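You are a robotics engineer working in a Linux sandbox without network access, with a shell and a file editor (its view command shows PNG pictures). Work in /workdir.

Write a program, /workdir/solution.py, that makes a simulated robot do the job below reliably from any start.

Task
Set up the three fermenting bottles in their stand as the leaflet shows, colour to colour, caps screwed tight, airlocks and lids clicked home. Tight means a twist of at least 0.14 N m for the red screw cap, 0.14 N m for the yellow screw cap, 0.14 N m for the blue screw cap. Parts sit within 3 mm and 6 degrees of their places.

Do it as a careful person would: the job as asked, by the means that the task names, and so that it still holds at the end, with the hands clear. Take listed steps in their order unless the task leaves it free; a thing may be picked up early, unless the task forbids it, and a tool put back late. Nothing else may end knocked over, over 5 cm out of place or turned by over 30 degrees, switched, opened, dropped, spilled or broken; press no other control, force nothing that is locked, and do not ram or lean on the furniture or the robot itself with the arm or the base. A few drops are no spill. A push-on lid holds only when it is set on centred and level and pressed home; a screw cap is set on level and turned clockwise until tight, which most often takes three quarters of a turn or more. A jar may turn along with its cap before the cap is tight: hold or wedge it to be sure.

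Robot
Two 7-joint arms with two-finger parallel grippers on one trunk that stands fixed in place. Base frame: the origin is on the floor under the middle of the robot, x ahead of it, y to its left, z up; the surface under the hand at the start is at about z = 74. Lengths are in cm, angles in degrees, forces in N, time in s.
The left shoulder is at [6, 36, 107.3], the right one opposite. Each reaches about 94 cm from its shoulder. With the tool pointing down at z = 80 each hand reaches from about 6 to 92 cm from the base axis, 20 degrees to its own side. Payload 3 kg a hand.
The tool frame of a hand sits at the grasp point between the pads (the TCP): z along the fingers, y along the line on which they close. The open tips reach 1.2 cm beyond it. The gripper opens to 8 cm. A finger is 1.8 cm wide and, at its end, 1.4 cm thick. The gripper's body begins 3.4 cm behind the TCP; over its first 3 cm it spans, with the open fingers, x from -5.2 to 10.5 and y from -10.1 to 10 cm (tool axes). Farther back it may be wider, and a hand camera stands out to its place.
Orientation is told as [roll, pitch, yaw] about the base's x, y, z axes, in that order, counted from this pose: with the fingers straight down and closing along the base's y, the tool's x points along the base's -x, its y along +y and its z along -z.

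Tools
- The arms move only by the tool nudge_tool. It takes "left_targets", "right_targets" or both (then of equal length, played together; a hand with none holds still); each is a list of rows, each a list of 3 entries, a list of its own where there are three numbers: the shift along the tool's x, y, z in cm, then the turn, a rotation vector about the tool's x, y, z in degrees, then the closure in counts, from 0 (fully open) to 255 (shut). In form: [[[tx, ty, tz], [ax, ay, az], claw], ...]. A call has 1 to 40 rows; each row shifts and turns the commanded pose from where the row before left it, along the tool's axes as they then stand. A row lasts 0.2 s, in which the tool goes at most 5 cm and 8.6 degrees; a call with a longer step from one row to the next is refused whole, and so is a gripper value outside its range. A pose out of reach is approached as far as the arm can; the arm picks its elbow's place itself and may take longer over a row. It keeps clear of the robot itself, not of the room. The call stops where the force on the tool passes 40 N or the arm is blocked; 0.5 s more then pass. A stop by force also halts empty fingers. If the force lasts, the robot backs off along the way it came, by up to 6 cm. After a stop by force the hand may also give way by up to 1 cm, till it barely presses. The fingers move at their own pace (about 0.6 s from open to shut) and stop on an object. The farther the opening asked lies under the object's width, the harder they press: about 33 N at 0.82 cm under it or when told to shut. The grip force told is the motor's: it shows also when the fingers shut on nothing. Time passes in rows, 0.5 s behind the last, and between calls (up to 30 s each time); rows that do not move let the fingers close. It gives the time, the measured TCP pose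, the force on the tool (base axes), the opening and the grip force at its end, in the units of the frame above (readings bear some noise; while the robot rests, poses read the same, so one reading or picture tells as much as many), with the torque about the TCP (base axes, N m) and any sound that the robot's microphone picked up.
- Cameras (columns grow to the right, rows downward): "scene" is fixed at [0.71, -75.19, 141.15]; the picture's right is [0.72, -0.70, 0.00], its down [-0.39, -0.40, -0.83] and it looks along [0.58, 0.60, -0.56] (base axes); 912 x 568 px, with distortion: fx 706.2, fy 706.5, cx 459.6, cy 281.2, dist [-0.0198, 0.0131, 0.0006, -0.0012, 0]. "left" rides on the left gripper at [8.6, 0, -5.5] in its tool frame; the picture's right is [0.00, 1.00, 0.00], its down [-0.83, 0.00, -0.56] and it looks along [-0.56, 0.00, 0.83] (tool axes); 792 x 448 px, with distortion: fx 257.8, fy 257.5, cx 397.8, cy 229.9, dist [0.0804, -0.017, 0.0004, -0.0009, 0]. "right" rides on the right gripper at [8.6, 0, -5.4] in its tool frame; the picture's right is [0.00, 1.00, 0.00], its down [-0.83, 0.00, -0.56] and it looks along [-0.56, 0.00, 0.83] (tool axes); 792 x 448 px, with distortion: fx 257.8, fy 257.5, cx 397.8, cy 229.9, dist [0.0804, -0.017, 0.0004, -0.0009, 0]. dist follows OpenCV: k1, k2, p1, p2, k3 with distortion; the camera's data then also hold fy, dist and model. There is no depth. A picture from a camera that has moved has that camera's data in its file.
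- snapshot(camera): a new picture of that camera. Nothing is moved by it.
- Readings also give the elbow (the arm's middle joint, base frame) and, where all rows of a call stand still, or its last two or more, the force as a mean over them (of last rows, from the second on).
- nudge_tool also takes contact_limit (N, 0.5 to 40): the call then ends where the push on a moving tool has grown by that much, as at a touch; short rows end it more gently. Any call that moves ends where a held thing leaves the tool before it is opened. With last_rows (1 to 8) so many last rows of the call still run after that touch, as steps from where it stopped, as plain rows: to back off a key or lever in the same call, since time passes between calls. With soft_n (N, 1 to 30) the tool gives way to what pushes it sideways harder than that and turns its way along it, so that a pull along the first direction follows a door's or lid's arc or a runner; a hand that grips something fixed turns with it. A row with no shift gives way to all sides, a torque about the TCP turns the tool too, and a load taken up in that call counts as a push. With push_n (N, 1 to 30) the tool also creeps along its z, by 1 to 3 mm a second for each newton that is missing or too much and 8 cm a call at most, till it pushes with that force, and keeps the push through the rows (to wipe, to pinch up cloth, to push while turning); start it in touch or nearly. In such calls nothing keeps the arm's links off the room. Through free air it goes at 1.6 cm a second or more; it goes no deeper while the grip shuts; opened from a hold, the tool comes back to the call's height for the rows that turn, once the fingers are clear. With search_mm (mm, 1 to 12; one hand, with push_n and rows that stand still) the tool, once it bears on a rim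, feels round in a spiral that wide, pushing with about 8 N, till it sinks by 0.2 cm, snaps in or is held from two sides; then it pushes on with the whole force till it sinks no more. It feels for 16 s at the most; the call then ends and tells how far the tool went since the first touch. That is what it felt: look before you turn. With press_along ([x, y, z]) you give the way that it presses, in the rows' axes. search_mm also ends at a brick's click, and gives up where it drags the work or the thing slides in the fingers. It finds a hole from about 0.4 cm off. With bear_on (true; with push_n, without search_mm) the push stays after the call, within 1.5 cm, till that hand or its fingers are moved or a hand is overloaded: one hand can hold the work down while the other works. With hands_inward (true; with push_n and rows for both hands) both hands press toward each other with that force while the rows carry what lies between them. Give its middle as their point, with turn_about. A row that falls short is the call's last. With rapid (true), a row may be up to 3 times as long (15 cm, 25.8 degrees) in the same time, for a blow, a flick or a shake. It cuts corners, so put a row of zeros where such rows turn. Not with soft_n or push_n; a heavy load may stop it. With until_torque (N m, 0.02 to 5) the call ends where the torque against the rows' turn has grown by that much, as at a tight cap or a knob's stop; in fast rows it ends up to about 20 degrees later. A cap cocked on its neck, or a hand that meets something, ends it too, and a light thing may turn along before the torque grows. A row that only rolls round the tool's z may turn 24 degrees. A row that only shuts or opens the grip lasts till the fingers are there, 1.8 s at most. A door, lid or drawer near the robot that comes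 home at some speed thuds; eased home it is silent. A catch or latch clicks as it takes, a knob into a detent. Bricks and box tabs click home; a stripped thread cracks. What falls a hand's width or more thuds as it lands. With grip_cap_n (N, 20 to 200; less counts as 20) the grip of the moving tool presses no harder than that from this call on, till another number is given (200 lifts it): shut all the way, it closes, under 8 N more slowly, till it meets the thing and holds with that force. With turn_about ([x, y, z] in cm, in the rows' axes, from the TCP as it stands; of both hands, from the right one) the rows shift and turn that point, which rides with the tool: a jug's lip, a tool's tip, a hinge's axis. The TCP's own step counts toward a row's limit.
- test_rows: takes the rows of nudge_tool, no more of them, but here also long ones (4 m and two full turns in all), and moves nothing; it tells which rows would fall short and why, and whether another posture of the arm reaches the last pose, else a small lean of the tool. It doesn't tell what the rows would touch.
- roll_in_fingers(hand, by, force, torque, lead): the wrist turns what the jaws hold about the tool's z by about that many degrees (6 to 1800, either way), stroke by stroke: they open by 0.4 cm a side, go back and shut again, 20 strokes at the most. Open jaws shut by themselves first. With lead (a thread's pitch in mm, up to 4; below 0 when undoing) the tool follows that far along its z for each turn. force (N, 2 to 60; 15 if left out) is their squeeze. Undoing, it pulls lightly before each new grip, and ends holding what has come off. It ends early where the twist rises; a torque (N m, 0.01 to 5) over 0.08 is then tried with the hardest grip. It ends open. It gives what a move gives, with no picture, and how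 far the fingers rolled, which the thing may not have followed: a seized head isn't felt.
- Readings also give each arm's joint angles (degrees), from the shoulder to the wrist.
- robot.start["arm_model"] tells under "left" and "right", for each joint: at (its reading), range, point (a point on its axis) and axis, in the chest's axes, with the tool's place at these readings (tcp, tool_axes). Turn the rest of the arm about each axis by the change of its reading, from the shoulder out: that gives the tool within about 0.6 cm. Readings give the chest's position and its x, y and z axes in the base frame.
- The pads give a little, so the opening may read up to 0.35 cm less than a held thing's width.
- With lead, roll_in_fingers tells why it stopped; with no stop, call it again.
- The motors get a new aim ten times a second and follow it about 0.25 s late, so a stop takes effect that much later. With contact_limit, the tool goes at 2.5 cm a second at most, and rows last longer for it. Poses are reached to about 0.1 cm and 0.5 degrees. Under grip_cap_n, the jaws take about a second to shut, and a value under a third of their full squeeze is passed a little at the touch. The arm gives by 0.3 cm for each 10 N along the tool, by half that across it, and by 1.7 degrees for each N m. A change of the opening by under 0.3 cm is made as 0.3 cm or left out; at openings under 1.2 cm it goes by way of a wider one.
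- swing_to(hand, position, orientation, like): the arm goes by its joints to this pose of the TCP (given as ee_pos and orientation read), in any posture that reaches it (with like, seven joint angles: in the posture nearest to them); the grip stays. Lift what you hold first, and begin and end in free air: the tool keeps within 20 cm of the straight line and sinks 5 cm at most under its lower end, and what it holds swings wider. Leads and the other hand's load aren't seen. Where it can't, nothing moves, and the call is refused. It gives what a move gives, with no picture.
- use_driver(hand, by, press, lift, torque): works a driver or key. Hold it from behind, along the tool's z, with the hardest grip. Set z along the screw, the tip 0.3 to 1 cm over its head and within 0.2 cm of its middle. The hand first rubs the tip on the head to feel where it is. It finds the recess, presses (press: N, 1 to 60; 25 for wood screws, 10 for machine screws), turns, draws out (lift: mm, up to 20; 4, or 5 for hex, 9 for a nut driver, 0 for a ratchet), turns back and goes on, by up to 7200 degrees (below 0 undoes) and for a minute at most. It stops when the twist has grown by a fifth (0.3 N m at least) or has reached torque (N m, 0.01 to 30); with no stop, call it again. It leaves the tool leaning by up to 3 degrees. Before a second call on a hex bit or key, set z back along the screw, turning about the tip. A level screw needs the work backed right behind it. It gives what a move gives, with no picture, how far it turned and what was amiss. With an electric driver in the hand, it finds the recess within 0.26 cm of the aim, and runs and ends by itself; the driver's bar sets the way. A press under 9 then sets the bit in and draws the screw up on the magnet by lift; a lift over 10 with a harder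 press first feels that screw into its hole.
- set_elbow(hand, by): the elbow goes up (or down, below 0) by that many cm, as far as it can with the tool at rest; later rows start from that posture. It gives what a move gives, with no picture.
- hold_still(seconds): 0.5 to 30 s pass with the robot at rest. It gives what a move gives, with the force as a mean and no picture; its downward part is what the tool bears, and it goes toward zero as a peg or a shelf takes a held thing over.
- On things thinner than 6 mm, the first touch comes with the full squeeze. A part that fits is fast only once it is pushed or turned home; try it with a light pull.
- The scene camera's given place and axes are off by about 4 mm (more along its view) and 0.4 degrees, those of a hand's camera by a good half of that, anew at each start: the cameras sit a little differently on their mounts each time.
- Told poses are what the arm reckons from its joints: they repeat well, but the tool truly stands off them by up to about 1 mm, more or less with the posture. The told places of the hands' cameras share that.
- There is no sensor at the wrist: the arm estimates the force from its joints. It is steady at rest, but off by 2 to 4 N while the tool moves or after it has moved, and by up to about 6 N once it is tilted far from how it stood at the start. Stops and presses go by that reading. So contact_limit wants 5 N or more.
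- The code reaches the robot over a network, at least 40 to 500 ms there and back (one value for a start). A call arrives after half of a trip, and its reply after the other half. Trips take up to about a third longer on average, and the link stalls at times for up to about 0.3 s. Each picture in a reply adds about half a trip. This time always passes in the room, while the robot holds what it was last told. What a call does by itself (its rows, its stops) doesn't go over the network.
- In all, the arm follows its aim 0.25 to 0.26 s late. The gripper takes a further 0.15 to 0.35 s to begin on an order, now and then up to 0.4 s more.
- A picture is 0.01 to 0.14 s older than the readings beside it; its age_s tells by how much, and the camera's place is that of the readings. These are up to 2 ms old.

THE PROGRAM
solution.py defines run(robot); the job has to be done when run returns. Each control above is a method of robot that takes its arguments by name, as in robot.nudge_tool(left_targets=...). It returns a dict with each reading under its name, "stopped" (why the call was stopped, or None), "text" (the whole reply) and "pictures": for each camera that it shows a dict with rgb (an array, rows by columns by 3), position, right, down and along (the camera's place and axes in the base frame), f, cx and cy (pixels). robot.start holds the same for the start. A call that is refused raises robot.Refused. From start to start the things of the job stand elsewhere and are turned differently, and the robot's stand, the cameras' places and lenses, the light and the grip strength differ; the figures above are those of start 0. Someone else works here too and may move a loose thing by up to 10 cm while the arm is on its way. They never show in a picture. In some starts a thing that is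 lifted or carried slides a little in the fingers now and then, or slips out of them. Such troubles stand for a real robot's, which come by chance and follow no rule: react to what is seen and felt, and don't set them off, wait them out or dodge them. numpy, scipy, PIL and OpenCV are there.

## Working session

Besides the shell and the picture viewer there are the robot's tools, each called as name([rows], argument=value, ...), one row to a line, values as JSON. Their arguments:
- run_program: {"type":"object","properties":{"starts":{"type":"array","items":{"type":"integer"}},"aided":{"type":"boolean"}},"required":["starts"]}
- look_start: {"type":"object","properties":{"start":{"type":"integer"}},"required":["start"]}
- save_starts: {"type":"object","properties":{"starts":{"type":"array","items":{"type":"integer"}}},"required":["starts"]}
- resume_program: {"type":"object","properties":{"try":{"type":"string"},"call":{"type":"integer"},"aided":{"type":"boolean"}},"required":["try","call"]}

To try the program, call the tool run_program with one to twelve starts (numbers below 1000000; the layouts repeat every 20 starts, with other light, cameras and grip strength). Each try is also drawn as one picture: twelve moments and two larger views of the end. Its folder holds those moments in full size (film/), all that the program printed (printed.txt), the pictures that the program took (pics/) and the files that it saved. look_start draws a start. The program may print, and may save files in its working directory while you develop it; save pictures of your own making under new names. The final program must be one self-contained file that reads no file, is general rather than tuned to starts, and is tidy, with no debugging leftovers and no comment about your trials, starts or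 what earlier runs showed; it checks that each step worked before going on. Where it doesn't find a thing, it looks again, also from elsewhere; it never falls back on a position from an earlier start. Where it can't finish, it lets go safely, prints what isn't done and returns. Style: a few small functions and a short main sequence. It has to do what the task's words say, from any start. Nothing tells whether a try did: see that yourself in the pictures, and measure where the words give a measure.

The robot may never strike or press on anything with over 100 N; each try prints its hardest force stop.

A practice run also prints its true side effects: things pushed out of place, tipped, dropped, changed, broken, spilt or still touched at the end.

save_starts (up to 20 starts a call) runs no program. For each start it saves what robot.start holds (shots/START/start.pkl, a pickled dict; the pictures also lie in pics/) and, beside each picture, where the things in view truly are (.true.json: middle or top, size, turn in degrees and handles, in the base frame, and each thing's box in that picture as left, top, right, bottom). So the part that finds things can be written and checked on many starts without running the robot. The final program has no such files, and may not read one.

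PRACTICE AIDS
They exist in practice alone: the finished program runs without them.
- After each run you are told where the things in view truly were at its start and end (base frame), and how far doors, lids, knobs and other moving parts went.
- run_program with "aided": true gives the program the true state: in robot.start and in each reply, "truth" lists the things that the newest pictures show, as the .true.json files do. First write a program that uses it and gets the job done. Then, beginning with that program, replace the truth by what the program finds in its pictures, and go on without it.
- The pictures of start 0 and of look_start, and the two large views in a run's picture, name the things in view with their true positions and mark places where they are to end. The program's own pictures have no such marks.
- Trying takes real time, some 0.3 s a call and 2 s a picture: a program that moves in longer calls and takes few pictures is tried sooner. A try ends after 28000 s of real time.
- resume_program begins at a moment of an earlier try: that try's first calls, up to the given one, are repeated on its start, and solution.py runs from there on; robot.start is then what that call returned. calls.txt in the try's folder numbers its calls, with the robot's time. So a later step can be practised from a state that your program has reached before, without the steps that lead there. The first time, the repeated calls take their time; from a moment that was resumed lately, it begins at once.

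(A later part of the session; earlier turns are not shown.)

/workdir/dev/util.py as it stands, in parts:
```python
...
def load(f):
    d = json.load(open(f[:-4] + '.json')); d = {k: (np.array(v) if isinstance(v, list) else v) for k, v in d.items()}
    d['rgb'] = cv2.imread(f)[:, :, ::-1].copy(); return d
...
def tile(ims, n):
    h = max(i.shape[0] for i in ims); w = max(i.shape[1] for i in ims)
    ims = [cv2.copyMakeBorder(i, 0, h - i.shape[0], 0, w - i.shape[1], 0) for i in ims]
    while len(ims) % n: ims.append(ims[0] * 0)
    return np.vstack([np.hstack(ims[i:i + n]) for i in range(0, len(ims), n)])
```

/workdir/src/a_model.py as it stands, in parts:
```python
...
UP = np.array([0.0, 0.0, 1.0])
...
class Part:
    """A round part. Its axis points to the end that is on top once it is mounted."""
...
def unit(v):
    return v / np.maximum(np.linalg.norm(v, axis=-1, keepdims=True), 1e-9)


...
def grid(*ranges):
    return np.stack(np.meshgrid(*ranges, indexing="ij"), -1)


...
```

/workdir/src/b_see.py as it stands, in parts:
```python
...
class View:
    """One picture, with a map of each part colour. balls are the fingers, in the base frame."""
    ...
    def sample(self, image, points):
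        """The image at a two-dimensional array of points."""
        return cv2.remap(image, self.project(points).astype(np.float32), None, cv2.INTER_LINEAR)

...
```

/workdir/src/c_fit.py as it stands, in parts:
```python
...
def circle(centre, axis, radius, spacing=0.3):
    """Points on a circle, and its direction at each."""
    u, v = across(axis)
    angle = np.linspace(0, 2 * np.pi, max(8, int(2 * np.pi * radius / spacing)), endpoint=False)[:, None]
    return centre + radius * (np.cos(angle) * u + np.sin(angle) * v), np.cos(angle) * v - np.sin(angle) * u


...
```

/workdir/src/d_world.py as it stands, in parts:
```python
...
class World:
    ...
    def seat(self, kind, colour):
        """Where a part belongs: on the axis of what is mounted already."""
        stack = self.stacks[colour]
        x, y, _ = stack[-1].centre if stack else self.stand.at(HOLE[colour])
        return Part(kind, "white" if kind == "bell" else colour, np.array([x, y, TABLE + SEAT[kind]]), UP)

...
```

```bash
cd /workdir && cat src/e_arm.py src/f_plan.py
```

```text
# ---------------------------------------------------------------- moving

# A pose is [x, y, z, roll, pitch, yaw] of the TCP; its yaw counts on past a half turn, as the wrist does.

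class Failed(Exception):
    """A step did not work."""


def frame(poses):
    """The tool's axes at poses, as columns."""
    turned = Rotation.from_euler("xyz", poses[..., 3:].reshape(-1, 3), degrees=True).as_matrix()
    return (turned * [-1, 1, -1]).reshape(*poses.shape[:-1], 3, 3)


def raised(poses, height):
    return poses + np.multiply.outer(height, [0, 0, 1, 0, 0, 0])


def spun(poses, clockwise):
    return poses - np.multiply.outer(clockwise, [0, 0, 0, 0, 0, 1])


def trail(poses, step=4.5, swing=8.0):
    """Poses from the first through all the others, at most step cm and swing degrees apart."""
    way = [poses[0]]
    for start, end in zip(poses, poses[1:]):
        count = max(np.linalg.norm((end - start).reshape(2, 3), axis=1) / [step, swing])
        way.extend(np.linspace(start, end, int(count) + 2)[1:])
    return np.array(way)


def carried(poses, points):
    """Where points of the tool frame are at poses."""
    return poses[..., None, :3] + points @ np.swapaxes(frame(poses), -1, -2)


def in_tool(pose, part):
    return replace(part, centre=(part.centre - pose[:3]) @ frame(pose), axis=part.axis @ frame(pose))


def in_room(pose, part):
    return replace(part, centre=pose[:3] + frame(pose) @ part.centre, axis=frame(pose) @ part.axis)


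class Arm:
    """One arm with its gripper and camera. held is the part in its fingers, in the tool frame."""

    def __init__(self, robot, side):
        self.robot, self.side, self.sign = robot, side, 1 if side == "left" else -1
        self.shoulder = np.add(robot.start["chest position"], robot.start["arm_model"][side]["point"][0])
        self.camera = Camera(robot.start["pictures"][side])
        self.reply, self.claw, self.held, self.heard = robot.start, 0, None, ""
        self.aim = self.pose

    def read(self, name):
        return np.array(self.reply[f"{self.side}_{name}"], float)

    @property
    def pose(self):
        pose = np.append(self.read("ee_pos") + self.camera.offset, self.read("orientation"))
        yaw = azimuth(pose[:3] - self.shoulder) + self.sign * self.read("joint angles")[6]
        return spun(pose, 360 * round((pose[5] - yaw) / 360))

    def rows(self, poses, step, swing):
        way = trail([self.aim, *poses], step, swing)
        back = np.swapaxes(frame(way[:-1]), 1, 2)
        shifts = (back @ np.diff(way[:, :3], axis=0)[..., None])[..., 0]
        turns = Rotation.from_matrix(back @ frame(way[1:])).as_rotvec(degrees=True)
        return [[s, t, self.claw] for s, t in zip(shifts.tolist(), turns.tolist())]

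    def can_follow(self, poses):
        answer = self.robot.test_rows(**{f"{self.side}_targets": self.rows(poses, 40, 60)})
        log("   test", self.side, poses[-1], str(answer.get(f"{self.side} hand would fall short"))[:200]) if f"{self.side} hand would fall short" in answer else None  # DBG
        return f"{self.side} hand would fall short" not in answer

    def move(self, pose, step=4.5, swing=8.0, **options):
        """Moves straight toward a pose; returns why the arm stopped, if it did."""
        rows = self.rows([pose], step, swing)
        while rows:
            self.reply = self.robot.nudge_tool(**{f"{self.side}_targets": rows[:40]}, **options)
            self.heard += self.reply.get("heard", "")
            rows = [] if self.reply["stopped"] else rows[40:]
        miss = self.pose - pose
        lost = self.reply["stopped"] or np.linalg.norm(miss[:3]) > 1.5 or abs(miss[3:]).max() > 3
        self.aim = self.pose if lost or "push_n" in options else pose + 0.3 * miss
        show(self, pose, options)  # DBG
        return self.reply["stopped"]

    def go(self, *poses):
        """Moves through free air."""
        for pose in poses:
            if abs(pose - self.aim).max() > 0.2 and (self.move(pose) or np.linalg.norm((self.pose - pose)[:3]) > 1.5):
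                raise Failed(f"the {self.side} arm did not get where it was sent")

    def lower(self, pose):
        """Moves to a pose, or until the tool touches something; returns how far it stayed above."""
        for _ in range(4):
            before = self.read("wrist_force")[2]
            if not self.move(pose, step=0.4, contact_limit=6) or self.read("wrist_force")[2] - before > 5:
                break
        return self.pose[2] - pose[2]

    def grip(self, width):
        self.claw = int(255 * (1 - min(width, 8) / 8))
        self.move(self.aim)

    def look(self):
        picture = self.robot.snapshot(camera=self.side)["pictures"][self.side]
        fingers = hand_balls(self.read("opening"))[:10]
        fingers[:, :3] = carried(self.pose, fingers[:, :3])
        keep(self, picture, fingers)  # DBG
        return View(picture, self.camera, fingers)

    def balls(self):
        """Balls that fill the hand and what it holds."""
        hand, held = hand_balls(self.read("opening")), self.held
        if held is None:
            return hand
        radius, half = RADIUS[held.kind], HALF[held.kind]
        heights = np.linspace(-1, 1, int(2 * half / radius) + 1) * max(half - 0.7 * radius, 0)
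        return np.vstack([hand, [[*(held.centre + h * held.axis), radius] for h in heights]])

    def twist(self, poses):
        """How far the last joint stands from the middle of its range."""
        return poses[..., 5] - azimuth(poses[..., :3] - self.shoulder) + 45 * self.sign

    def wound(self, poses):
        """The same poses, with their yaws counted as the wrist can take them."""
        return spun(poses, 360 * np.round(self.twist(poses) / 360))

    def strain(self, poses):
        """A cost that rises toward the ends of the arm's reach and of its last joint's range."""
        fingers = frame(poses)[..., 2]
        flange = poses[..., :3] - 20.7 * fingers - self.shoulder
        reach = np.linalg.norm(flange - 8.8 * unit(np.cross(fingers, np.cross(UP, flange))), axis=-1)
        margins = np.array([(72 - reach) / 1.2, (reach - 16) / 3, (164 - abs(self.twist(poses))) / 10])
        return 4 * np.exp(-margins.clip(-9)).sum(0)


# ---------------------------------------------------------------- planning

# Where a part is held: how far up its axis, and how far beyond the TCP that point lies.
HOLD = {"bottle": (5.0, 0), "ring": (0.15, 0.8), "cap": (-0.1, 0.5), "airlock": (0.7, 0), "bell": (1.05, 0.6), "lid": (0.05, 0.5)}
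WIDTH = {"bottle": 3.0, "ring": 4.4, "cap": 3.65, "airlock": 3.0, "bell": 1.8, "lid": 3.6}
PLAY, HOVER = 1.0, 6.0
EASY, AWKWARD, TOO_DEAR = 2.0, 3.5, 9.0
YAWS, PITCHES = np.arange(0, 360, 10.0), (-36, -26, -20, -12, 0, 12, 20, 28, 36, 46)


def endwise(held):
    return abs(held.axis[1]) > 0.7


def span(held):
    """The opening at which the fingers hold a part."""
    return 2 * HALF[held.kind] if endwise(held) else WIDTH[held.kind]


def crowding(obstacles, poses, balls, scale):
    """A cost for each pose that rises as the balls, carried to it, come near anything."""
    points = carried(poses, balls[:, :3])
    gaps = obstacles.query(points, distance_upper_bound=10)[0]
    gaps[..., 10:HAND] = np.minimum(gaps, points[..., 2] - TABLE)[..., 10:HAND]
    return 6 * np.exp(-(gaps - balls[:, 3]).min(-1) / scale)


def ranked(arm, obstacles, poses, width):
    """(cost, pose) for coming down on each of the poses with the fingers round that width, the cheapest first."""
    poses = arm.wound(poses)
    costs = arm.strain(poses) + 0.002 * abs(arm.twist(poses)) + 0.012 * abs(poses[:, 4])
    poses, costs = poses[costs < TOO_DEAR], costs[costs < TOO_DEAR]
    if len(poses):
        descents = raised(poses[:, None], np.linspace(0, HOVER, 3))
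        costs += crowding(obstacles, descents, hand_balls(width + PLAY), 0.6).max(1)
    return [(costs[i], poses[i]) for i in costs.argsort() if costs[i] < TOO_DEAR]


def posed(pitch, yaws):
    return grid([0.0], [0], [0], [0], [pitch], yaws).reshape(-1, 6)


def grasps(part, pitch, yaws):
    """Poses at which the fingers hold a part, with their tips clear of the table."""
    poses = posed(pitch, yaws)
    height, depth = (0, 0) if endwise(in_tool(poses[0], part)) else HOLD[part.kind]
    poses[:, :3] = part.centre + height * part.axis - depth * frame(poses)[..., 2]
    lowest = 1.2 * np.cos(np.radians(pitch)) + 0.9 * abs(np.sin(np.radians(pitch)))
    poses[:, 2] = np.maximum(poses[:, 2], TABLE + 0.2 + lowest)
    return poses


def ways_to_grasp(arms, world, part):
    """(cost, arm, ranked grasps) for each way in which the part can sit in the fingers, the cheapest first."""
    obstacles, found = world.obstacles([part]), []
    sides = range(0, 360, 180 if part.kind == "bottle" else 90)
    for yaws in [[azimuth(part.axis) + side] for side in sides] if part.lying else [YAWS]:
        for poses in (grasps(part, pitch, yaws) for pitch in PITCHES):
            held = in_tool(poses[0], part)
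            found += [(picks[0][0] + endwise(held), arm, picks) for arm in arms
                      if (picks := ranked(arm, obstacles, poses, span(held)))]
    return sorted(found, key=lambda way: way[0])


def upright_pitch(held):
    return np.degrees(np.arctan2(held.axis[0], -held.axis[2]))


def settings(held, centre, pitch, yaws):
    """Poses that bring a held part's middle to a place."""
    poses = posed(pitch, yaws)
    poses[:, :3] = centre - frame(poses) @ held.centre
    return poses


def ways_to_seat(arm, obstacles, held, seat):
    if endwise(held) or abs(upright_pitch(held)) > 80:
        return []
    return ranked(arm, obstacles, settings(held, seat.centre, upright_pitch(held), YAWS), span(held))


def plans(arms, world, part, colour):
    """(cost, arm, ranked grasps, ranked poses on the seat) for mounting a part in one go, the cheapest first."""
    obstacles, seat, found = world.obstacles(world.stacks[colour]), world.seat(part.kind, colour), []
    for cost, arm, picks in ways_to_grasp(arms, world, part):
        if len(found) < 6 and (puts := ways_to_seat(arm, obstacles, in_tool(picks[0][1], part), seat)):
            found.append((cost + puts[0][0], arm, picks, puts))
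    return sorted(found, key=lambda plan: plan[0])


def cheapest(options):
    return options[0][0] if options else TOO_DEAR


def ways_to_put_aside(arms, arm, world, pitch, colour):
    """Ranked poses that put the held part on free table, from where it is easy to mount."""
    held, obstacles, found = arm.held, world.obstacles(), []
    later, part = world.ahead(held.kind), in_room(posed(pitch, [0])[0], held)
    room = obstacles.query(world.spots + 2 * UP)[0].clip(max=8) - 0.03 * apart(world.spots, world.stand.top)
    for spot in world.spots[np.argsort(-room)[:12]]:
        poses = settings(held, spot + UP * (RADIUS if part.lying else HALF)[held.kind], pitch, YAWS[::3])
        for cost, pose in ranked(arm, obstacles, poses, span(held))[:8 if part.lying else 1]:
            found.append((cost + cheapest(plans(arms, later, in_room(pose, held), colour)), pose))
        found.sort(key=lambda way: way[0])
        if cheapest(found) < EASY:
            break
    return found


def longest_stroke(arm, world, cap):
    """The longest clockwise turn that the hand can make on a cap: its degrees and its first pose."""
    free = ranked(arm, world.obstacles(world.stacks[cap.colour]), grasps(cap, 0, YAWS), WIDTH["cap"])
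    poses = sorted((pose for cost, pose in free if cost < EASY), key=lambda pose: pose[5])
    runs = np.split(np.reshape(poses, (-1, 6)), np.flatnonzero(np.diff([pose[5] for pose in poses]) > 11) + 1)
    run = max(runs, key=len)
    return (run[-1, 5] - run[0, 5], run[-1]) if len(run) else (0, None)


def routes(arm, obstacles, goal):
    """Ways to a pose, up, across and down, perhaps drawn back on the way; the safest first."""
    ways, balls = [], arm.balls()
    for height, farthest in grid([99, 104, 109], [100, 70, 60, 50, 40]).reshape(-1, 2):
        corners = np.array([arm.aim, goal])
        corners[:, 0], corners[:, 2] = corners[:, 0].clip(max=farthest), corners[:, 2].clip(min=height)
        way = trail([arm.aim, *corners, goal], 2.5, 12)
        cost = crowding(obstacles, way, balls, 1.2).sum() + arm.strain(way).max() + 0.02 * len(way)
        ways.append((cost, [*corners, goal]))
    return [way for _, way in sorted(ways, key=lambda way: way[0])]


def reachable(arm, choices):
    """The cheapest of the ranked poses that the arm confirms it can come down on, or None."""
    for _, pose in choices[:1] + choices[1:12:2]:
        corners = np.array([arm.aim, pose])
        corners[:, 0], corners[:, 2] = corners[:, 0].clip(max=60), corners[:, 2].clip(min=104)
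        if arm.can_follow([*corners, raised(pose, HOVER), pose]):
            return pose
```

```bash
cd /workdir && cat src/g_job.py dev/debug.py dev/build.py dev/x1.py
```

```text
# ---------------------------------------------------------------- doing

OUTLOOKS = {"left": [(40, 34), (47, 6), (64, 10), (56, 40)], "right": [(43, -24), (59, -22), (64, -52), (50, -56)]}
# How far over its seat a part first meets what takes it, and how far over it a light push leaves it.
ENTRY = {"bottle": 2.0, "ring": 2.9, "cap": 1.5, "airlock": 1.8, "bell": 3.0, "lid": 1.7}
RESTS = {"bottle": 0.0, "ring": 0.0, "cap": 0.45, "airlock": 0.15, "bell": 0.4, "lid": 0.3}


def rest_pose(arm):
    return np.array([38, 50 * arm.sign, 110, 0, 0, 0.0])


def travel(arm, world, goal):
    if abs(goal - arm.aim).max() > 1:
        way = next((w for w in routes(arm, world.obstacles(), goal)[:8] if arm.can_follow(w)), None)
        if way is None:
            raise Failed(f"the {arm.side} arm finds no way")
        arm.go(*way)


def park(arms, world, but=None):
    for arm in arms:
        if arm is not but:
            travel(arm, world, rest_pose(arm))


def tour(arms, shift=0.0):
    """Pictures of the whole table from high above it, taken from the rest poses and back."""
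    views = []
    for arm in arms:
        for x, y in OUTLOOKS[arm.side]:
            arm.go(np.array([x - abs(shift), y + shift, 110, 0, 15, 0]))
            views.append(arm.look())
        arm.go(rest_pose(arm))
    return views


def calibrate(arm, stand, leaflet):
    """Finds the camera's fix from views round the stand; returns the stand as this arm sees it."""
    place, views = np.array([min(stand.top[0] - 2, leaflet[:, 0].min() - 10), stand.top[1], 0]), []
    outward = azimuth(place - arm.shoulder)
    poses = [np.array([*place[:2], z, 0, pitch, outward - arm.sign * yaw])
             for yaw, pitch, z in [(0, -25, 97), (-90, 0, 94), (0, 0, 94), (90, 0, 94), (180, 0, 94), (90, 25, 95)]]
    arm.go(raised(poses[0], 10))
    for pose in poses:
        if arm.can_follow([pose]):
            arm.go(pose)
            views.append(arm.look())
    arm.go(raised(arm.aim, 10), rest_pose(arm))
    return stand.refined(views, [1, 1, 0.3, 1e-3, 1e-3, 3] + [0.2] * 6, (14, 12, 10, 8, 6, 4, 3, 2, 2))


def survey(arms):
    """Finds the stand, the parts and the obstacles, and brings both arms to agree on where they are."""
    for arm in arms:
        arm.go(raised(arm.aim, 110 - arm.aim[2]), rest_pose(arm))
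    for shift in (0, 6, -6):
        views = tour(arms, shift)
        if stand := find_stand(views):
            break
    else:
        raise Failed("the stand is not to be seen")
    leaflet, _ = backdrop(views, stand)
    seen = [calibrate(arm, stand, leaflet) for arm in arms]
    stand = Stand(np.append(np.mean([s.top[:2] for s in seen], 0), TABLE + STAND_SIZE[2]), seen[0].yaw)
    for arm, own in zip(arms, seen):
        arm.camera.offset = stand.top - own.top
        arm.aim = arm.pose
    world = World(stand, *backdrop(views, stand))
    world.find_parts(views)
    world.find_clutter(views)
    world.find_spots()
    note_world(arms, world, seen)  # DBG
    return world


def look_closely(view, part):
    """A loose part as a close view shows it."""
    guesses = [replace(part, axis=turn(a * UP) @ part.axis) for a in (range(-30, 31, 10) if part.lying else [0])]
    rough = max((match(view, guess, 1.5) for guess in guesses), key=lambda p: p.score)
    fine = refine([view], [rough], [0.2, 0.2, 1e-3, 1e-3, 1e-3, 5 if part.lying else 1e-3], (5, 4, 3, 2))
    note_fit("loose", part, rough, fine)  # DBG
    if rough.score < 0.5:
        raise Failed(f"the {part} is not where it was")
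    return fine


def pick(arms, arm, world, part, grasp):
    """Takes a loose part off the table."""
    width = span(in_tool(grasp, part))
    park(arms, world, but=arm)
    arm.grip(width + PLAY)
    travel(arm, world, raised(grasp, HOVER))
    seen = look_closely(arm.look(), part)
    swung = (azimuth(seen.axis) - azimuth(part.axis) + 180) % 360 - 180 if part.lying else 0
    grasp = grasps(seen, grasp[4], [grasp[5] + swung])[0]
    arm.go(raised(grasp, HOVER - 1))
    if arm.lower(grasp) > 0.3:
        raise Failed(f"something is in the way of the {part}")
    arm.grip(0)
    if abs(arm.read("opening") - width) > 0.4:
        raise Failed(f"the fingers missed the {part}")
    arm.held = in_tool(arm.pose, seen)
    arm.held.centre[1] = 0
    world.loose.remove(part)
    note_held("picked", arm)  # DBG
    arm.look()  # DBG
    arm.go(raised(arm.aim, HOVER))


def let_go(arm, width):
    """Takes the push off, opens the fingers and lifts the hand clear."""
    if (push := arm.read("wrist_force")[2]) > 8:
        arm.move(raised(arm.aim, 0.025 * push))
    arm.grip(width + PLAY)
    arm.held, arm.aim = None, arm.pose
    arm.go(raised(arm.aim, HOVER))


def put_aside(arms, arm, world, pitch, colour):
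    pose = reachable(arm, ways_to_put_aside(arms, arm, world, pitch, colour))
    if pose is None:
        raise Failed(f"there is no room for the {arm.held}")
    travel(arm, world, raised(pose, 2))
    arm.lower(raised(pose, -0.05))
    world.loose.append(in_room(pose, arm.held))
    let_go(arm, span(arm.held))


def shift(arms, world, part, colour):
    """Moves a part from where it is hard to mount to where that is easy."""
    for _, arm, picks in ways_to_grasp(arms, world, part)[:6]:
        if (grasp := reachable(arm, picks)) is not None:
            log("SHIFT", part, part.centre, arm.side, grasp, picks[0][0])  # DBG
            pick(arms, arm, world, part, grasp)
            return put_aside(arms, arm, world, grasp[4], colour)
    raise Failed(f"no hand gets at the {part}")


def make_room(arms, world):
    """Moves the parts that the bottles would hem in."""
    for part in [p for p in world.loose if p.kind != "bottle"]:
        colour, later = "yellow" if part.kind == "bell" else part.colour, world.ahead(part.kind)
        if cheapest(plans(arms, later, part, colour)) > AWKWARD:
            if cheapest(ways_to_grasp(arms, world, part)) + 1 < cheapest(ways_to_grasp(arms, later, part)):
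                shift(arms, world, part, colour)


def fetch(arms, world, kind, colour):
    """Picks up the part for a seat so that it can be mounted; returns the arm that has it."""
    for limit in (AWKWARD, TOO_DEAR):
        parts = [p for p in world.loose if (p.kind, p.colour) == (kind, world.seat(kind, colour).colour)]
        if not parts:
            raise Failed(f"the {world.seat(kind, colour)} is not to be seen")
        options = sorted(((*plan, p) for p in parts for plan in plans(arms, world, p, colour)), key=lambda o: o[0])
        for cost, arm, picks, puts, part in options:
            if cost < limit and (grasp := reachable(arm, picks)) is not None and reachable(arm, puts) is not None:
                log("FETCH", part, part.centre, arm.side, grasp, round(cost, 2))  # DBG
                pick(arms, arm, world, part, grasp)
                return arm
        shift(arms, world, parts[0], colour)
    raise Failed(f"no hand can mount the {parts[0]}")


def press_home(arm):
    """Presses down, harder and harder, until there is a click."""
    for _ in range(16):
        if "snap" in arm.heard or arm.read("wrist_force")[2] > 31:
            break
        arm.move(raised(arm.aim, -0.25), step=0.13)
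    if "snap" not in arm.heard:
        raise Failed(f"the {arm.held} did not click")


def insert(arm, pose):
    """Lowers the held part to its pose on the seat, feeling for the way in if it lands on a rim."""
    kind = arm.held.kind
    arm.go(raised(pose, ENTRY[kind] + 0.6))
    arm.heard = ""
    if arm.lower(raised(pose, RESTS[kind] - 0.4)) > 0.8:
        arm.move(arm.aim, push_n=10, search_mm=5, press_along=(-UP @ frame(pose)).tolist())
        if arm.pose[2] > pose[2] + RESTS[kind] + 0.4:
            raise Failed(f"the {arm.held} does not go in")
    if kind in ("airlock", "lid"):
        press_home(arm)


def set_on(arm, world, colour):
    """Carries the held part to its seat, mounts it and lets go."""
    seat = world.seat(arm.held.kind, colour)
    pose = reachable(arm, ways_to_seat(arm, world.obstacles(world.stacks[colour]), arm.held, seat))
    if pose is None:
        raise Failed(f"the {arm.side} hand does not get the {seat} to its seat")
    travel(arm, world, raised(pose, ENTRY[seat.kind] + 2))
    note_held("hover", arm, seat)  # DBG
    view = arm.look()
    insert(arm, pose)
    note_held("in", arm, seat)  # DBG
    let_go(arm, span(arm.held))
    note_held("after", arm, seat)  # DBG
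    view = arm.look()
    world.stacks[colour].append(seat)


def tighten(arms, world, colour):
    """Screws a cap down in strokes, pressing the bottle into the stand so that it does not turn along."""
    cap = world.stacks[colour][-1]
    arm, length, start = max(((a, *longest_stroke(a, world, cap)) for a in arms), key=lambda o: o[1] + 0.5 * o[0].aim[0])
    log("TIGHTEN", colour, arm.side, length, start)  # DBG
    if length < 45:
        raise Failed(f"no hand has room to turn the {cap}")
    park(arms, world, but=arm)
    arm.grip(WIDTH["cap"] + PLAY)
    travel(arm, world, raised(start, HOVER))
    note_held("cap", arm, cap)  # DBG
    view = arm.look()
    arm.lower(start)
    turned = 0
    while turned < 900:
        arm.go(start)
        arm.grip(0)
        for _ in range(int(length / 45)):
            arm.move(spun(arm.aim, 45), push_n=10 if turned < 400 else 22)
            turned += 45
            note_turn(arm, cap, turned)  # DBG
        arm.move(raised(arm.aim, 0.025 * arm.read("wrist_force")[2]))
        arm.grip(WIDTH["cap"] + PLAY)
        arm.aim = arm.pose
    arm.go(raised(arm.aim, HOVER))
    note_held("tight", arm, cap)  # DBG
    view = arm.look()


def recover(arms, world, colour, attempt):
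    """Backs off after a step has failed, empties the hands and looks the table over again."""
    for arm in arms:
        if arm.held and arm.read("opening") < span(arm.held) - 0.6:
            arm.held = None
        if arm.held is None:
            arm.grip(max(arm.read("opening") + PLAY, 3))
        arm.aim = arm.pose
        arm.move(raised(arm.aim, HOVER if arm.aim[2] < 100 else 0))
        arm.look()  # DBG
        if arm.held:
            put_aside(arms, arm, world, upright_pitch(arm.held) + 90 * (arm.held.kind == "airlock"), colour)
        arm.grip(8)
    park(arms, world)
    world.find_parts(tour(arms, (0, 5, -5)[attempt % 3]), fallen=True)
    note_loose(world)  # DBG


def mount(arms, world, kind, colour):
    for attempt in range(3):
        try:
            if len(world.stacks[colour]) == STEPS.index(kind):
                set_on(fetch(arms, world, kind, colour), world, colour)
                if kind == "cap":
                    tighten(arms, world, colour)
            return
        except Failed as trouble:
            print(f"{trouble}; looking again")
            log("FAILED", trouble)  # DBG
            recover(arms, world, colour, attempt)


def run(robot):
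    robot = Spy(robot)  # DBG
    arms = [Arm(robot, side) for side in ("left", "right")]
    try:
        world = survey(arms)
        make_room(arms, world)
        for kind in STEPS:
            for colour in ("yellow", "red", "blue"):
                mount(arms, world, kind, colour)
        park(arms, world)
        print({c: len(s) for c, s in world.stacks.items()})
    except Failed as trouble:
        print("gave up:", trouble)
    finally:  # DBG
        dump()  # DBG


import pickle, time
np.set_printoptions(precision=2, suppress=True, linewidth=250)
LOG = open('log.txt', 'w'); KEPT = []; STATE = dict(truth=[], tag=None, time=0)
NAMES = {'bottle': 'brew bottle', 'ring': 'neck ring', 'cap': 'screw cap', 'airlock': 'airlock', 'lid': 'vented lid'}
def log(*a): print(*a, file=LOG, flush=True)
class Spy:
    def __init__(s, robot): s.robot = robot; s.start = robot.start; s.Refused = robot.Refused; s.n = 0
    def __getattr__(s, name):
        def call(**k):
            r = getattr(s.robot, name)(**k); s.n += 1; STATE['n'] = s.n
            if 'truth' in r: STATE['truth'] = r['truth']
            STATE['time'] = r.get('time_s', STATE['time']); return r
        return call
def true_of(part):
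    name = 'airlock bell' if part.kind == 'bell' else f'{part.colour} {NAMES[part.kind]}'
    T = [t for t in STATE['truth'] if t['name'] == name]
    return min(T, key=lambda t: np.linalg.norm(t['centre'] - part.centre), default=None)
def err(part):
    t = true_of(part)
    return '?' if t is None else f"true-est {t['centre'] - part.centre} tilt {t['tilt']} yaw {t['yaw']}"
def show(arm, pose, options):
    r = arm.reply
    extra = {k: v for k, v in r.items() if not k.startswith(('left', 'right', 'chest', 'stop')) and k not in ('text', 'truth', 'pictures', 'time_s')}
    log(f"   #{STATE['n']} {r['time_s']} {arm.side[0]}", arm.pose, 'miss', (arm.pose - pose)[:3], 'F', arm.read('wrist_force'), 'w', arm.read('opening'), ''.join(k[0] for k in options), (r['stopped'] or '')[:150], extra or '', err(in_room(arm.pose, arm.held)) if arm.held else '')
def keep(arm, picture, fingers):
    KEPT.append(dict(lens={k: v for k, v in picture.items() if k != 'rgb'}, side=arm.side, fix=arm.camera.fix.copy(), offset=arm.camera.offset.copy(), white=arm.camera.white, fingers=fingers, pose=arm.pose, n=STATE['n'], held=arm.held and dict(vars(arm.held)), tag=STATE['tag'], truth=STATE['truth']))
    STATE['tag'] = None
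    log('   picture', len(KEPT) - 1)
def note_fit(tag, part, rough, fine):
    KEPT[-1]['tag'] = (tag, dict(vars(part)))
    log('FIT', part, 'moved', fine.centre - part.centre, 'scores', round(rough.score, 2), round(fine.score, 2), 'fine-rough', fine.centre - rough.centre, 'az', azimuth(part.axis).round(), azimuth(fine.axis).round(), err(fine))
def note_held(tag, arm, seat=None):
    STATE['tag'] = (tag, seat and dict(vars(seat)))
    log(tag.upper(), arm.held or '', err(in_room(arm.pose, arm.held)) if arm.held else '', ('seat ' + err(seat)) if seat else '')
def note_turn(arm, cap, turned):
    c, b = true_of(cap), true_of(replace(cap, kind='bottle'))
    log('TURN', cap.colour, turned, 'z', arm.pose[2].round(2), 'F', arm.read('wrist_force'), 'tz', arm.read('ft_torque')[2], *((b['yaw'], (c['yaw'] - b['yaw']) % 360, c['centre'], c['tilt']) if c and b else ()))
def note_loose(world):
    log('LOOSE', [(str(p), p.centre.round(1).tolist(), p.lying, round(p.score, 2)) for p in world.loose])
def note_world(arms, world, seen):
    log('WORLD', world.stand, [round(s.score, 2) for s in seen], [(a.camera.fix, a.camera.offset) for a in arms], world.leaflet.ravel(), world.wall[:, 0], len(world.loose), 'cpu', time.process_time())
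    note_loose(world)
    STATE['world'] = dict(stand=(world.stand.top, world.stand.yaw), leaflet=world.leaflet, wall=world.wall, clutter=world.clutter, loose=[(p.kind, p.colour, p.centre, p.axis) for p in world.loose], cams={a.side: (a.camera.fix, a.camera.offset) for a in arms})
def dump():
    log('END', STATE['time'], 'cpu', time.process_time())
    pickle.dump(dict(kept=KEPT, world=STATE.get('world')), open('data.pkl', 'wb'))
import sys,os
text=''.join(open('/workdir/src/'+f).read() for f in sorted(os.listdir('/workdir/src')) if f.endswith('.py'))
if 'final' in sys.argv: text=''.join(l for l in text.splitlines(True) if not l.rstrip().endswith('# DBG'))
else: text+=open('/workdir/dev/debug.py').read()
for a in sys.argv[1:]:
    if a.endswith('.py'): text+='\n'+open(a).read()
open('/workdir/solution.py','w').write(text); compile(text,'s','exec'); print(len(text.splitlines()),'lines')
def run(robot):
    robot = Spy(robot)
    robot.start = dict(robot.start, pictures={s: robot.snapshot(camera=s)['pictures'][s] for s in ('left',)})
    robot.start.setdefault('arm_model', {'left': {'point': [[6, 36, 0]]}})
    arm = Arm(robot, 'left'); cap = Part('cap', 'red', np.array([63.6, 8.4, 87.4]), UP)
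    arm.claw = int(255 * (1 - 4.65 / 8))
    log(err(cap))
    for w in (4.65, 5.2, 6, 7, 8):
        arm.claw = int(255 * (1 - w / 8)); arm.reply = robot.nudge_tool(left_targets=[[[0, 0, 0], [0, 0, 0], arm.claw]]); arm.look(); log(w, arm.pose, arm.read('wrist_force'), arm.read('opening'), err(cap))
    log(arm.reply['text'][:1500])
    arm.reply = robot.nudge_tool(left_targets=[[[0, 0, -2], [0, 0, 0], 0]] * 2); arm.look(); log(arm.pose, err(cap))
```

View /workdir/start0/pics/000_scene.png

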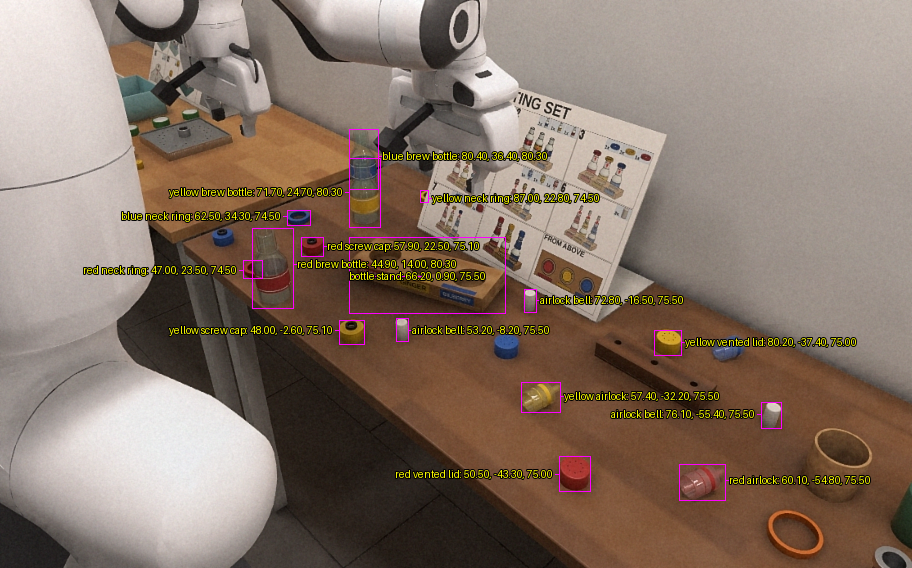

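```bash
cd /workdir && ls runs runs/015_start40 | head -60; ls runs/015_start40/pics | head -100 | tr '\n' ' '; cat dev/mont.py dev/util.py dev/p1.py; nproc; free -g
```

```text
runs:
002_start1
003_start0
004_start0
005_start0
006_start0
007_start0
008_start0
009_start0
010_start0
011_start0
012_start5
013_start20
013_start21
013_start22
013_start23
013_start24
013_start25
013_start26
013_start27
013_start28
013_start29
014_start30
014_start31
014_start32
014_start33
014_start34
014_start35
014_start36
014_start37
014_start38
014_start39
015_start40
015_start47
015_start58
016_start40

runs/015_start40:
calls.txt
data.pkl
film
film.png
log.txt
pics
printed.txt
solution.py
000_left.json 000_left.png 000_right.json 000_right.png 000_scene.json 000_scene.png 007_left.json 007_left.png 009_left.json 009_left.png 012_left.json 012_left.png 014_left.json 014_left.png 018_right.json 018_right.png 020_right.json 020_right.png 022_right.json 022_right.png 025_right.json 025_right.png 031_left.json 031_left.png 035_left.json 035_left.png 038_left.json 038_left.png 042_left.json 042_left.png 045_left.json 045_left.png 049_left.json 049_left.png 057_right.json 057_right.png 060_right.json 060_right.png 064_right.json 064_right.png 067_right.json 067_right.png 071_right.json 071_right.png 074_right.json 074_right.png 086_left.json 086_left.png 090_left.json 090_left.png 098_left.json 098_left.png 106_left.json 106_left.png 122_left.json 122_left.png 127_left.json 127_left.png 134_left.json 134_left.png 144_left.json 144_left.png 152_left.json 152_left.png 157_left.json 157_left.png 165_left.json 165_left.png 171_left.json 171_left.png 183_left.json 183_left.png 187_right.json 187_right.png 194_left.json 194_left.png 196_left.json 196_left.png 198_left.json 198_left.png 200_left.json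 200_left.png 204_right.json 204_right.png 206_right.json 206_right.png 208_right.json 208_right.png 210_right.json 210_right.png 221_left.json 221_left.png 226_right.json 226_right.png 232_left.json 232_left.png 234_left.json 234_left.png 236_left.json 236_left.png import sys,glob,cv2,numpy as np
sys.path.insert(0,'/workdir/dev')
from util import tile
# usage: mont.py rundir first last [scale] [cols] [x0 x1]
d=glob.glob(f'/workdir/runs/{sys.argv[1]}*')[0]
fs=[f for f in sorted(glob.glob(d+'/pics/*.png'),key=lambda f:int(f.split('/')[-1].split('_')[0])) if '/000_' not in f]
fs=fs[int(sys.argv[2]):int(sys.argv[3])]
sc=float(sys.argv[4]) if len(sys.argv)>4 else 0.5
n=int(sys.argv[5]) if len(sys.argv)>5 else 4
ims=[]
for f in fs:
    im=cv2.imread(f)
    if 'scene' not in f: im=cv2.rotate(im,cv2.ROTATE_180)
    if len(sys.argv)>6: im=im[:,int(sys.argv[6]):int(sys.argv[7])]
    im=cv2.resize(im,None,fx=sc,fy=sc,interpolation=cv2.INTER_AREA); cv2.putText(im,f.split('/')[-1][:-4],(3,im.shape[0]-5),0,.45,(255,255,255),1); ims.append(im)
cv2.imwrite('/tmp/a.png',tile(ims,n))
import numpy as np, cv2, json, glob
def load(f):
    d = json.load(open(f[:-4] + '.json')); d = {k: (np.array(v) if isinstance(v, list) else v) for k, v in d.items()}
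    d['rgb'] = cv2.imread(f)[:, :, ::-1].copy(); return d
def proj(d, P):
    P = np.asarray(P, float) - d['position']
    x, y, z = P @ d['right'], P @ d['down'], P @ d['along']
    x, y = x / z, y / z; k1, k2, p1, p2, k3 = d['dist']; r2 = x * x + y * y
    k = 1 + k1 * r2 + k2 * r2 ** 2 + k3 * r2 ** 3
    return np.stack([d['f'] * (x * k + 2 * p1 * x * y + p2 * (r2 + 2 * x * x)) + d['cx'], d['fy'] * (y * k + p1 * (r2 + 2 * y * y) + 2 * p2 * x * y) + d['cy']], -1)
def rect(d, o, u, v, ur, vr, s=60, grid=1.0):
    a = np.arange(ur[0], ur[1], 1 / s); b = np.arange(vr[1], vr[0], -1 / s)
    P = np.array(o, float) + a[None, :, None] * np.array(u, float) + b[:, None, None] * np.array(v, float)
    uv = proj(d, P).astype(np.float32)
    im = cv2.remap(d['rgb'][:, :, ::-1], uv[..., 0], uv[..., 1], cv2.INTER_CUBIC)
    if grid:
        ov = im.copy()
        for g in np.arange(np.ceil(ur[0]), ur[1], grid):
            x = int((g - ur[0]) * s); cv2.line(ov, (x, 0), (x, im.shape[0]), (255, 255, 255), 1); cv2.putText(im, f'{g:g}', (x + 2, 12), 0, 0.45, (255, 255, 255), 1)
        for g in np.arange(np.ceil(vr[0]), vr[1], grid):
            y = int((vr[1] - g) * s); cv2.line(ov, (0, y), (im.shape[1], y), (255, 255, 255), 1); cv2.putText(im, f'{g:g}', (2, y - 2), 0, 0.45, (255, 255, 255), 1)
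        im = cv2.addWeighted(im, 0.7, ov, 0.3, 0)
    return im
def tile(ims, n):
    h = max(i.shape[0] for i in ims); w = max(i.shape[1] for i in ims)
    ims = [cv2.copyMakeBorder(i, 0, h - i.shape[0], 0, w - i.shape[1], 0) for i in ims]
    while len(ims) % n: ims.append(ims[0] * 0)
    return np.vstack([np.hstack(ims[i:i + n]) for i in range(0, len(ims), n)])
from lib import *
class Robot:
    def __init__(s,l): s.start=pickle.load(open(f'/workdir/shots/{l}/start.pkl','rb'))
def load_world(l):
    d=pickle.load(open(f'/tmp/w{l}.pkl','rb')); w=World(Stand(*d['stand']),d['leaflet'],d['wall'],d['clutter'])
    w.loose=[Part(*p) for p in d['loose']]; w.find_spots(); return w
def do_shift(arms,w,part,c,out,tag):
    G=ways_to_grasp(arms,w,part)
    if not G: out.append(f'{tag} NOGRASP {part} {part.centre[:2].round()}'); return part
    cost,arm,picks=G[0]; g=picks[0][1]; arm.held=in_tool(g,part); w.loose.remove(part)
    A=ways_to_put_aside(arms,arm,w,g[4],c); new=in_room(A[0][1],arm.held); w.loose.append(new)
    out.append(f'{tag} {part} {part.centre[:2].round()} {"end" if endwise(arm.held) else ""} p{g[4]:.0f} {picks[0][0]:.1f}->{new.centre[:2].round()} {A[0][0]:.1f}'); arm.held=None
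    return new
if __name__=='__main__':
  for l in map(int,sys.argv[1:]):
    w=load_world(l); r=Robot(l); arms=[Arm(r,s) for s in('left','right')]; out=[]; t0=time.process_time()
    for part in [p for p in w.loose if p.kind!='bottle']:
        c,later=('yellow' if part.kind=='bell' else part.colour),w.ahead(part.kind)
        if cheapest(plans(arms,later,part,c))>AWKWARD and cheapest(ways_to_grasp(arms,w,part))+1<cheapest(ways_to_grasp(arms,later,part)): do_shift(arms,w,part,c,out,'EARLY')
    for kind in STEPS:
        for c in ('yellow','red','blue'):
            seat=w.seat(kind,c); part=[p for p in w.loose if (p.kind,p.colour)==(kind,seat.colour)][0]
            P=plans(arms,w,part,c)
            if cheapest(P)>AWKWARD: part=do_shift(arms,w,part,c,out,'SHIFT'); P=plans(arms,w,part,c)
            if cheapest(P)>2.6: out.append(f'{part} {cheapest(P):.1f}')
            w.loose.remove(part); w.stacks[c].append(seat)
            if kind=='cap':
                L=[longest_stroke(a,w,seat)[0] for a in arms]
                if max(L)<180: out.append(f'stroke {c} {L}')
    print(l,round(time.process_time()-t0),'; '.join(out))
2
               total        used        free      shared  buff/cache   available
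Mem:               3           0           3           0           0           3
Swap:              0           0           0
```

```bash
cd /workdir && cat dev/lib.py && cat > dev/k.py <<'EOF'
from lib import *
import glob
def load_kept(run):
    d=glob.glob(f'/workdir/runs/{run}*')[0]
    D=pickle.load(open(d+'/data.pkl','rb'))
    fs=[f for f in sorted(glob.glob(d+'/pics/*.png'),key=lambda f:int(f.split('/')[-1].split('_')[0])) if '/000_' not in f]
    for k,f in zip(D['kept'],fs): k['file']=f
    return D
class Cam: pass
def view_of(k):
    c=Cam(); c.white,c.fix,c.offset=k['white'],k['fix'].copy(),k['offset'].copy()
    pic=dict(k['lens'],rgb=cv2.imread(k['file'])[:,:,::-1].copy())
    return View(pic,c,k['fingers'])
NAMES = {'bottle': 'brew bottle', 'ring': 'neck ring', 'cap': 'screw cap', 'airlock': 'airlock', 'lid': 'vented lid'}
def true_part(k,kind,colour,near):
    name='airlock bell' if kind=='bell' else f'{colour} {NAMES[kind]}'
    T=[t for t in k['truth'] if t['name']==name]
    return min(T,key=lambda t:np.linalg.norm(t['centre']-near),default=None)
if __name__=='__main__':
    for run in sys.argv[1:]:
        D=load_kept(run)
        print(run,[(i,k['tag'][0],(k['held'] or k['tag'][1] or {}).get('kind')) for i,k in enumerate(D['kept']) if k['tag'] and k['tag'][0] in('hover',)])
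EOF
cd dev && python k.py 015_start40 015_start47 015_start58
```

```text
from data import *
import time
exec(''.join(open('/workdir/src/'+f).read() for f in sorted(__import__('os').listdir('/workdir/src')) if f.endswith('.py')))
NAMES={'bottle':'brew bottle','ring':'neck ring','cap':'screw cap','airlock':'airlock','lid':'vented lid'}
def mkviews(data,tag='survey',cams=None):
    cams=cams or {a:Camera([e for e in data if e['arm']==a][0]['pic']) for a in('left','right')}
    out=[]
    for e in data:
        if e['tag']==tag:
            b=hand_balls(8)[:10]; b[:,:3]=b[:,:3]@e['R'].T+e['p']
            out.append(View(e['pic'],cams[e['arm']],b)); out[-1].arm=e['arm']
    return out,cams
def world_of(s):
    data,truth=dataset(s); views,cams=mkviews(data); cal,_=mkviews(data,'cal',cams)
    w=World(); w.stand=find_stand(views); first=w.stand
    w.stand=replace(w.stand,top=np.append(w.stand.top[:2],77))
    sc=[]
    for i,a in enumerate(cams):
        st=w.stand.refined([v for v in cal if v.arm==a],[1,1,.3,1e-3,1e-3,3,.2,.2,.2,.2,.2,.2],(14,12,10,8,6,4,3,2,2)); sc.append(round(st.score,2))
        if i==0: w.stand=Stand(np.append(st.top[:2],77),st.yaw)
        cams[a].offset=w.stand.top-st.top
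    w.leaflet,w.wall=backdrop(views,w.stand)
    return w,views,truth,first,sc,cams
015_start40 [(22, 'hover', 'bottle'), (26, 'hover', 'bottle'), (30, 'hover', 'bottle'), (64, 'hover', 'ring'), (68, 'hover', 'ring'), (72, 'hover', 'cap'), (78, 'hover', 'cap'), (98, 'hover', 'airlock'), (111, 'hover', 'airlock'), (124, 'hover', 'airlock'), (128, 'hover', 'bell'), (132, 'hover', 'lid')]
015_start47 [(24, 'hover', 'bottle'), (28, 'hover', 'bottle'), (32, 'hover', 'bottle'), (36, 'hover', 'ring'), (40, 'hover', 'ring'), (44, 'hover', 'ring'), (48, 'hover', 'cap'), (54, 'hover', 'cap'), (60, 'hover', 'cap'), (86, 'hover', 'airlock'), (101, 'hover', 'airlock'), (107, 'hover', 'airlock'), (120, 'hover', 'airlock'), (133, 'hover', 'airlock'), (146, 'hover', 'bell'), (150, 'hover', 'lid')]
015_start58 [(22, 'hover', 'bottle'), (26, 'hover', 'bottle'), (30, 'hover', 'bottle'), (34, 'hover', 'ring'), (38, 'hover', 'ring'), (42, 'hover', 'ring'), (46, 'hover', 'cap'), (52, 'hover', 'cap'), (69, 'hover', 'cap'), (105, 'hover', 'airlock'), (109, 'hover', 'airlock'), (122, 'hover', 'airlock'), (135, 'hover', 'airlock'), (148, 'hover', 'bell'), (152, 'hover', 'lid')]
```

```bash
cd /workdir/dev && cat > k2.py <<'EOF'
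from k import *
from util import tile
def crop(v,centre,size=5.5,px=330):
    # a pinhole view towards centre
    a=unit(centre-v.eye); r=unit(np.cross(a,UP)); u=np.cross(r,a)
    s=np.linspace(-size,size,px); P=centre+grid(-s,s)@np.array([u,r])
    im=v.sample(v.lens['rgb'],P)[:,:,::-1].copy()
    def to(points):
        d=points-v.eye; d=d/(d@a)[:,None]*np.linalg.norm(centre-v.eye)
        return np.stack([(d@r+size),(size-d@u)],1)*(px-1)/(2*size)
    return im,to
def draw(im,to,pts,col):
    for p in to(pts): cv2.circle(im,tuple((p*16).astype(int)),12,col,-1,cv2.LINE_AA,4)
if __name__=='__main__':
    D=load_kept(sys.argv[1]); ims=[]
    for i in map(int,sys.argv[2:]):
        k=D['kept'][i]; v=view_of(k); seat=Part(**k['tag'][1])
        c=seat.centre+UP*(2 if k['held'] else 0)
        im,to=crop(v,c,6.5,400); cv2.putText(im,f"{i} {k['tag'][0]} {seat} p{k['pose'][4]:.0f}",(3,14),0,.5,(255,255,255),1); ims.append(im)
    cv2.imwrite('/tmp/a.png',tile(ims,4))
EOF
python k2.py 015_start47 24 25 36 37 48 49 86 101 107 120 133 134 146 147 150 151
```

```text
Traceback (most recent call last):
  File "/workdir/dev/k2.py", line 17, in <module>
    k=D['kept'][i]; v=view_of(k); seat=Part(**k['tag'][1])
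                                              ~~~~~~~~^^^
TypeError: 'NoneType' object is not subscriptable
```

View /tmp/a.png

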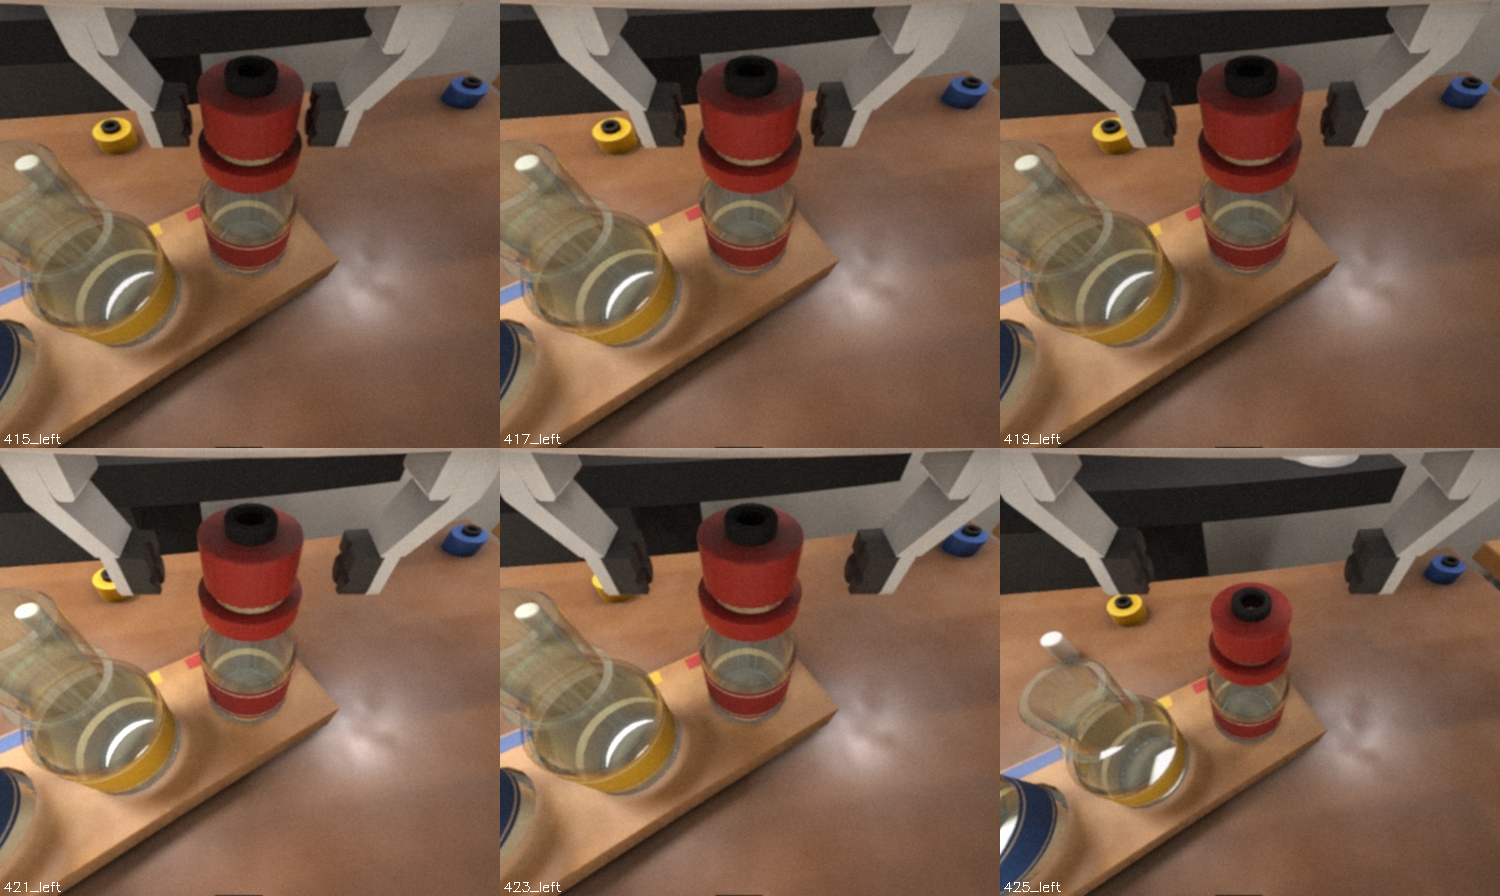

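```bash
cd /workdir/dev && python - <<'EOF'
from k import *
for r in ('015_start47','015_start58','015_start40'):
    D=load_kept(r)
    print(r,[(i,k['tag'][0],k['tag'][1] and k['tag'][1]['kind']) for i,k in enumerate(D['kept']) if k['tag'] and k['tag'][0] in('after','tight','cap')])
EOF
python k2.py 015_start47 24 25 36 37 48 49 86 101 107 120 133 146 147 150 151
```

```text
015_start47 [(25, 'after', 'bottle'), (29, 'after', 'bottle'), (33, 'after', 'bottle'), (37, 'after', 'ring'), (41, 'after', 'ring'), (45, 'after', 'ring'), (49, 'after', 'cap'), (50, 'cap', 'cap'), (51, 'tight', 'cap'), (55, 'after', 'cap'), (56, 'cap', 'cap'), (57, 'tight', 'cap'), (61, 'after', 'cap'), (62, 'cap', 'cap'), (63, 'tight', 'cap'), (102, 'after', 'airlock'), (147, 'after', 'bell'), (151, 'after', 'lid')]
015_start58 [(23, 'after', 'bottle'), (27, 'after', 'bottle'), (31, 'after', 'bottle'), (35, 'after', 'ring'), (39, 'after', 'ring'), (43, 'after', 'ring'), (47, 'after', 'cap'), (48, 'cap', 'cap'), (49, 'tight', 'cap'), (53, 'after', 'cap'), (54, 'cap', 'cap'), (55, 'tight', 'cap'), (70, 'after', 'cap'), (71, 'cap', 'cap'), (72, 'tight', 'cap'), (106, 'after', 'airlock'), (149, 'after', 'bell'), (153, 'after', 'lid')]
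015_start40 [(23, 'after', 'bottle'), (27, 'after', 'bottle'), (31, 'after', 'bottle'), (65, 'after', 'ring'), (69, 'after', 'ring'), (73, 'after', 'cap'), (74, 'cap', 'cap'), (75, 'tight', 'cap'), (79, 'after', 'cap'), (80, 'cap', 'cap'), (81, 'tight', 'cap'), (125, 'after', 'airlock'), (129, 'after', 'bell'), (133, 'after', 'lid')]
```

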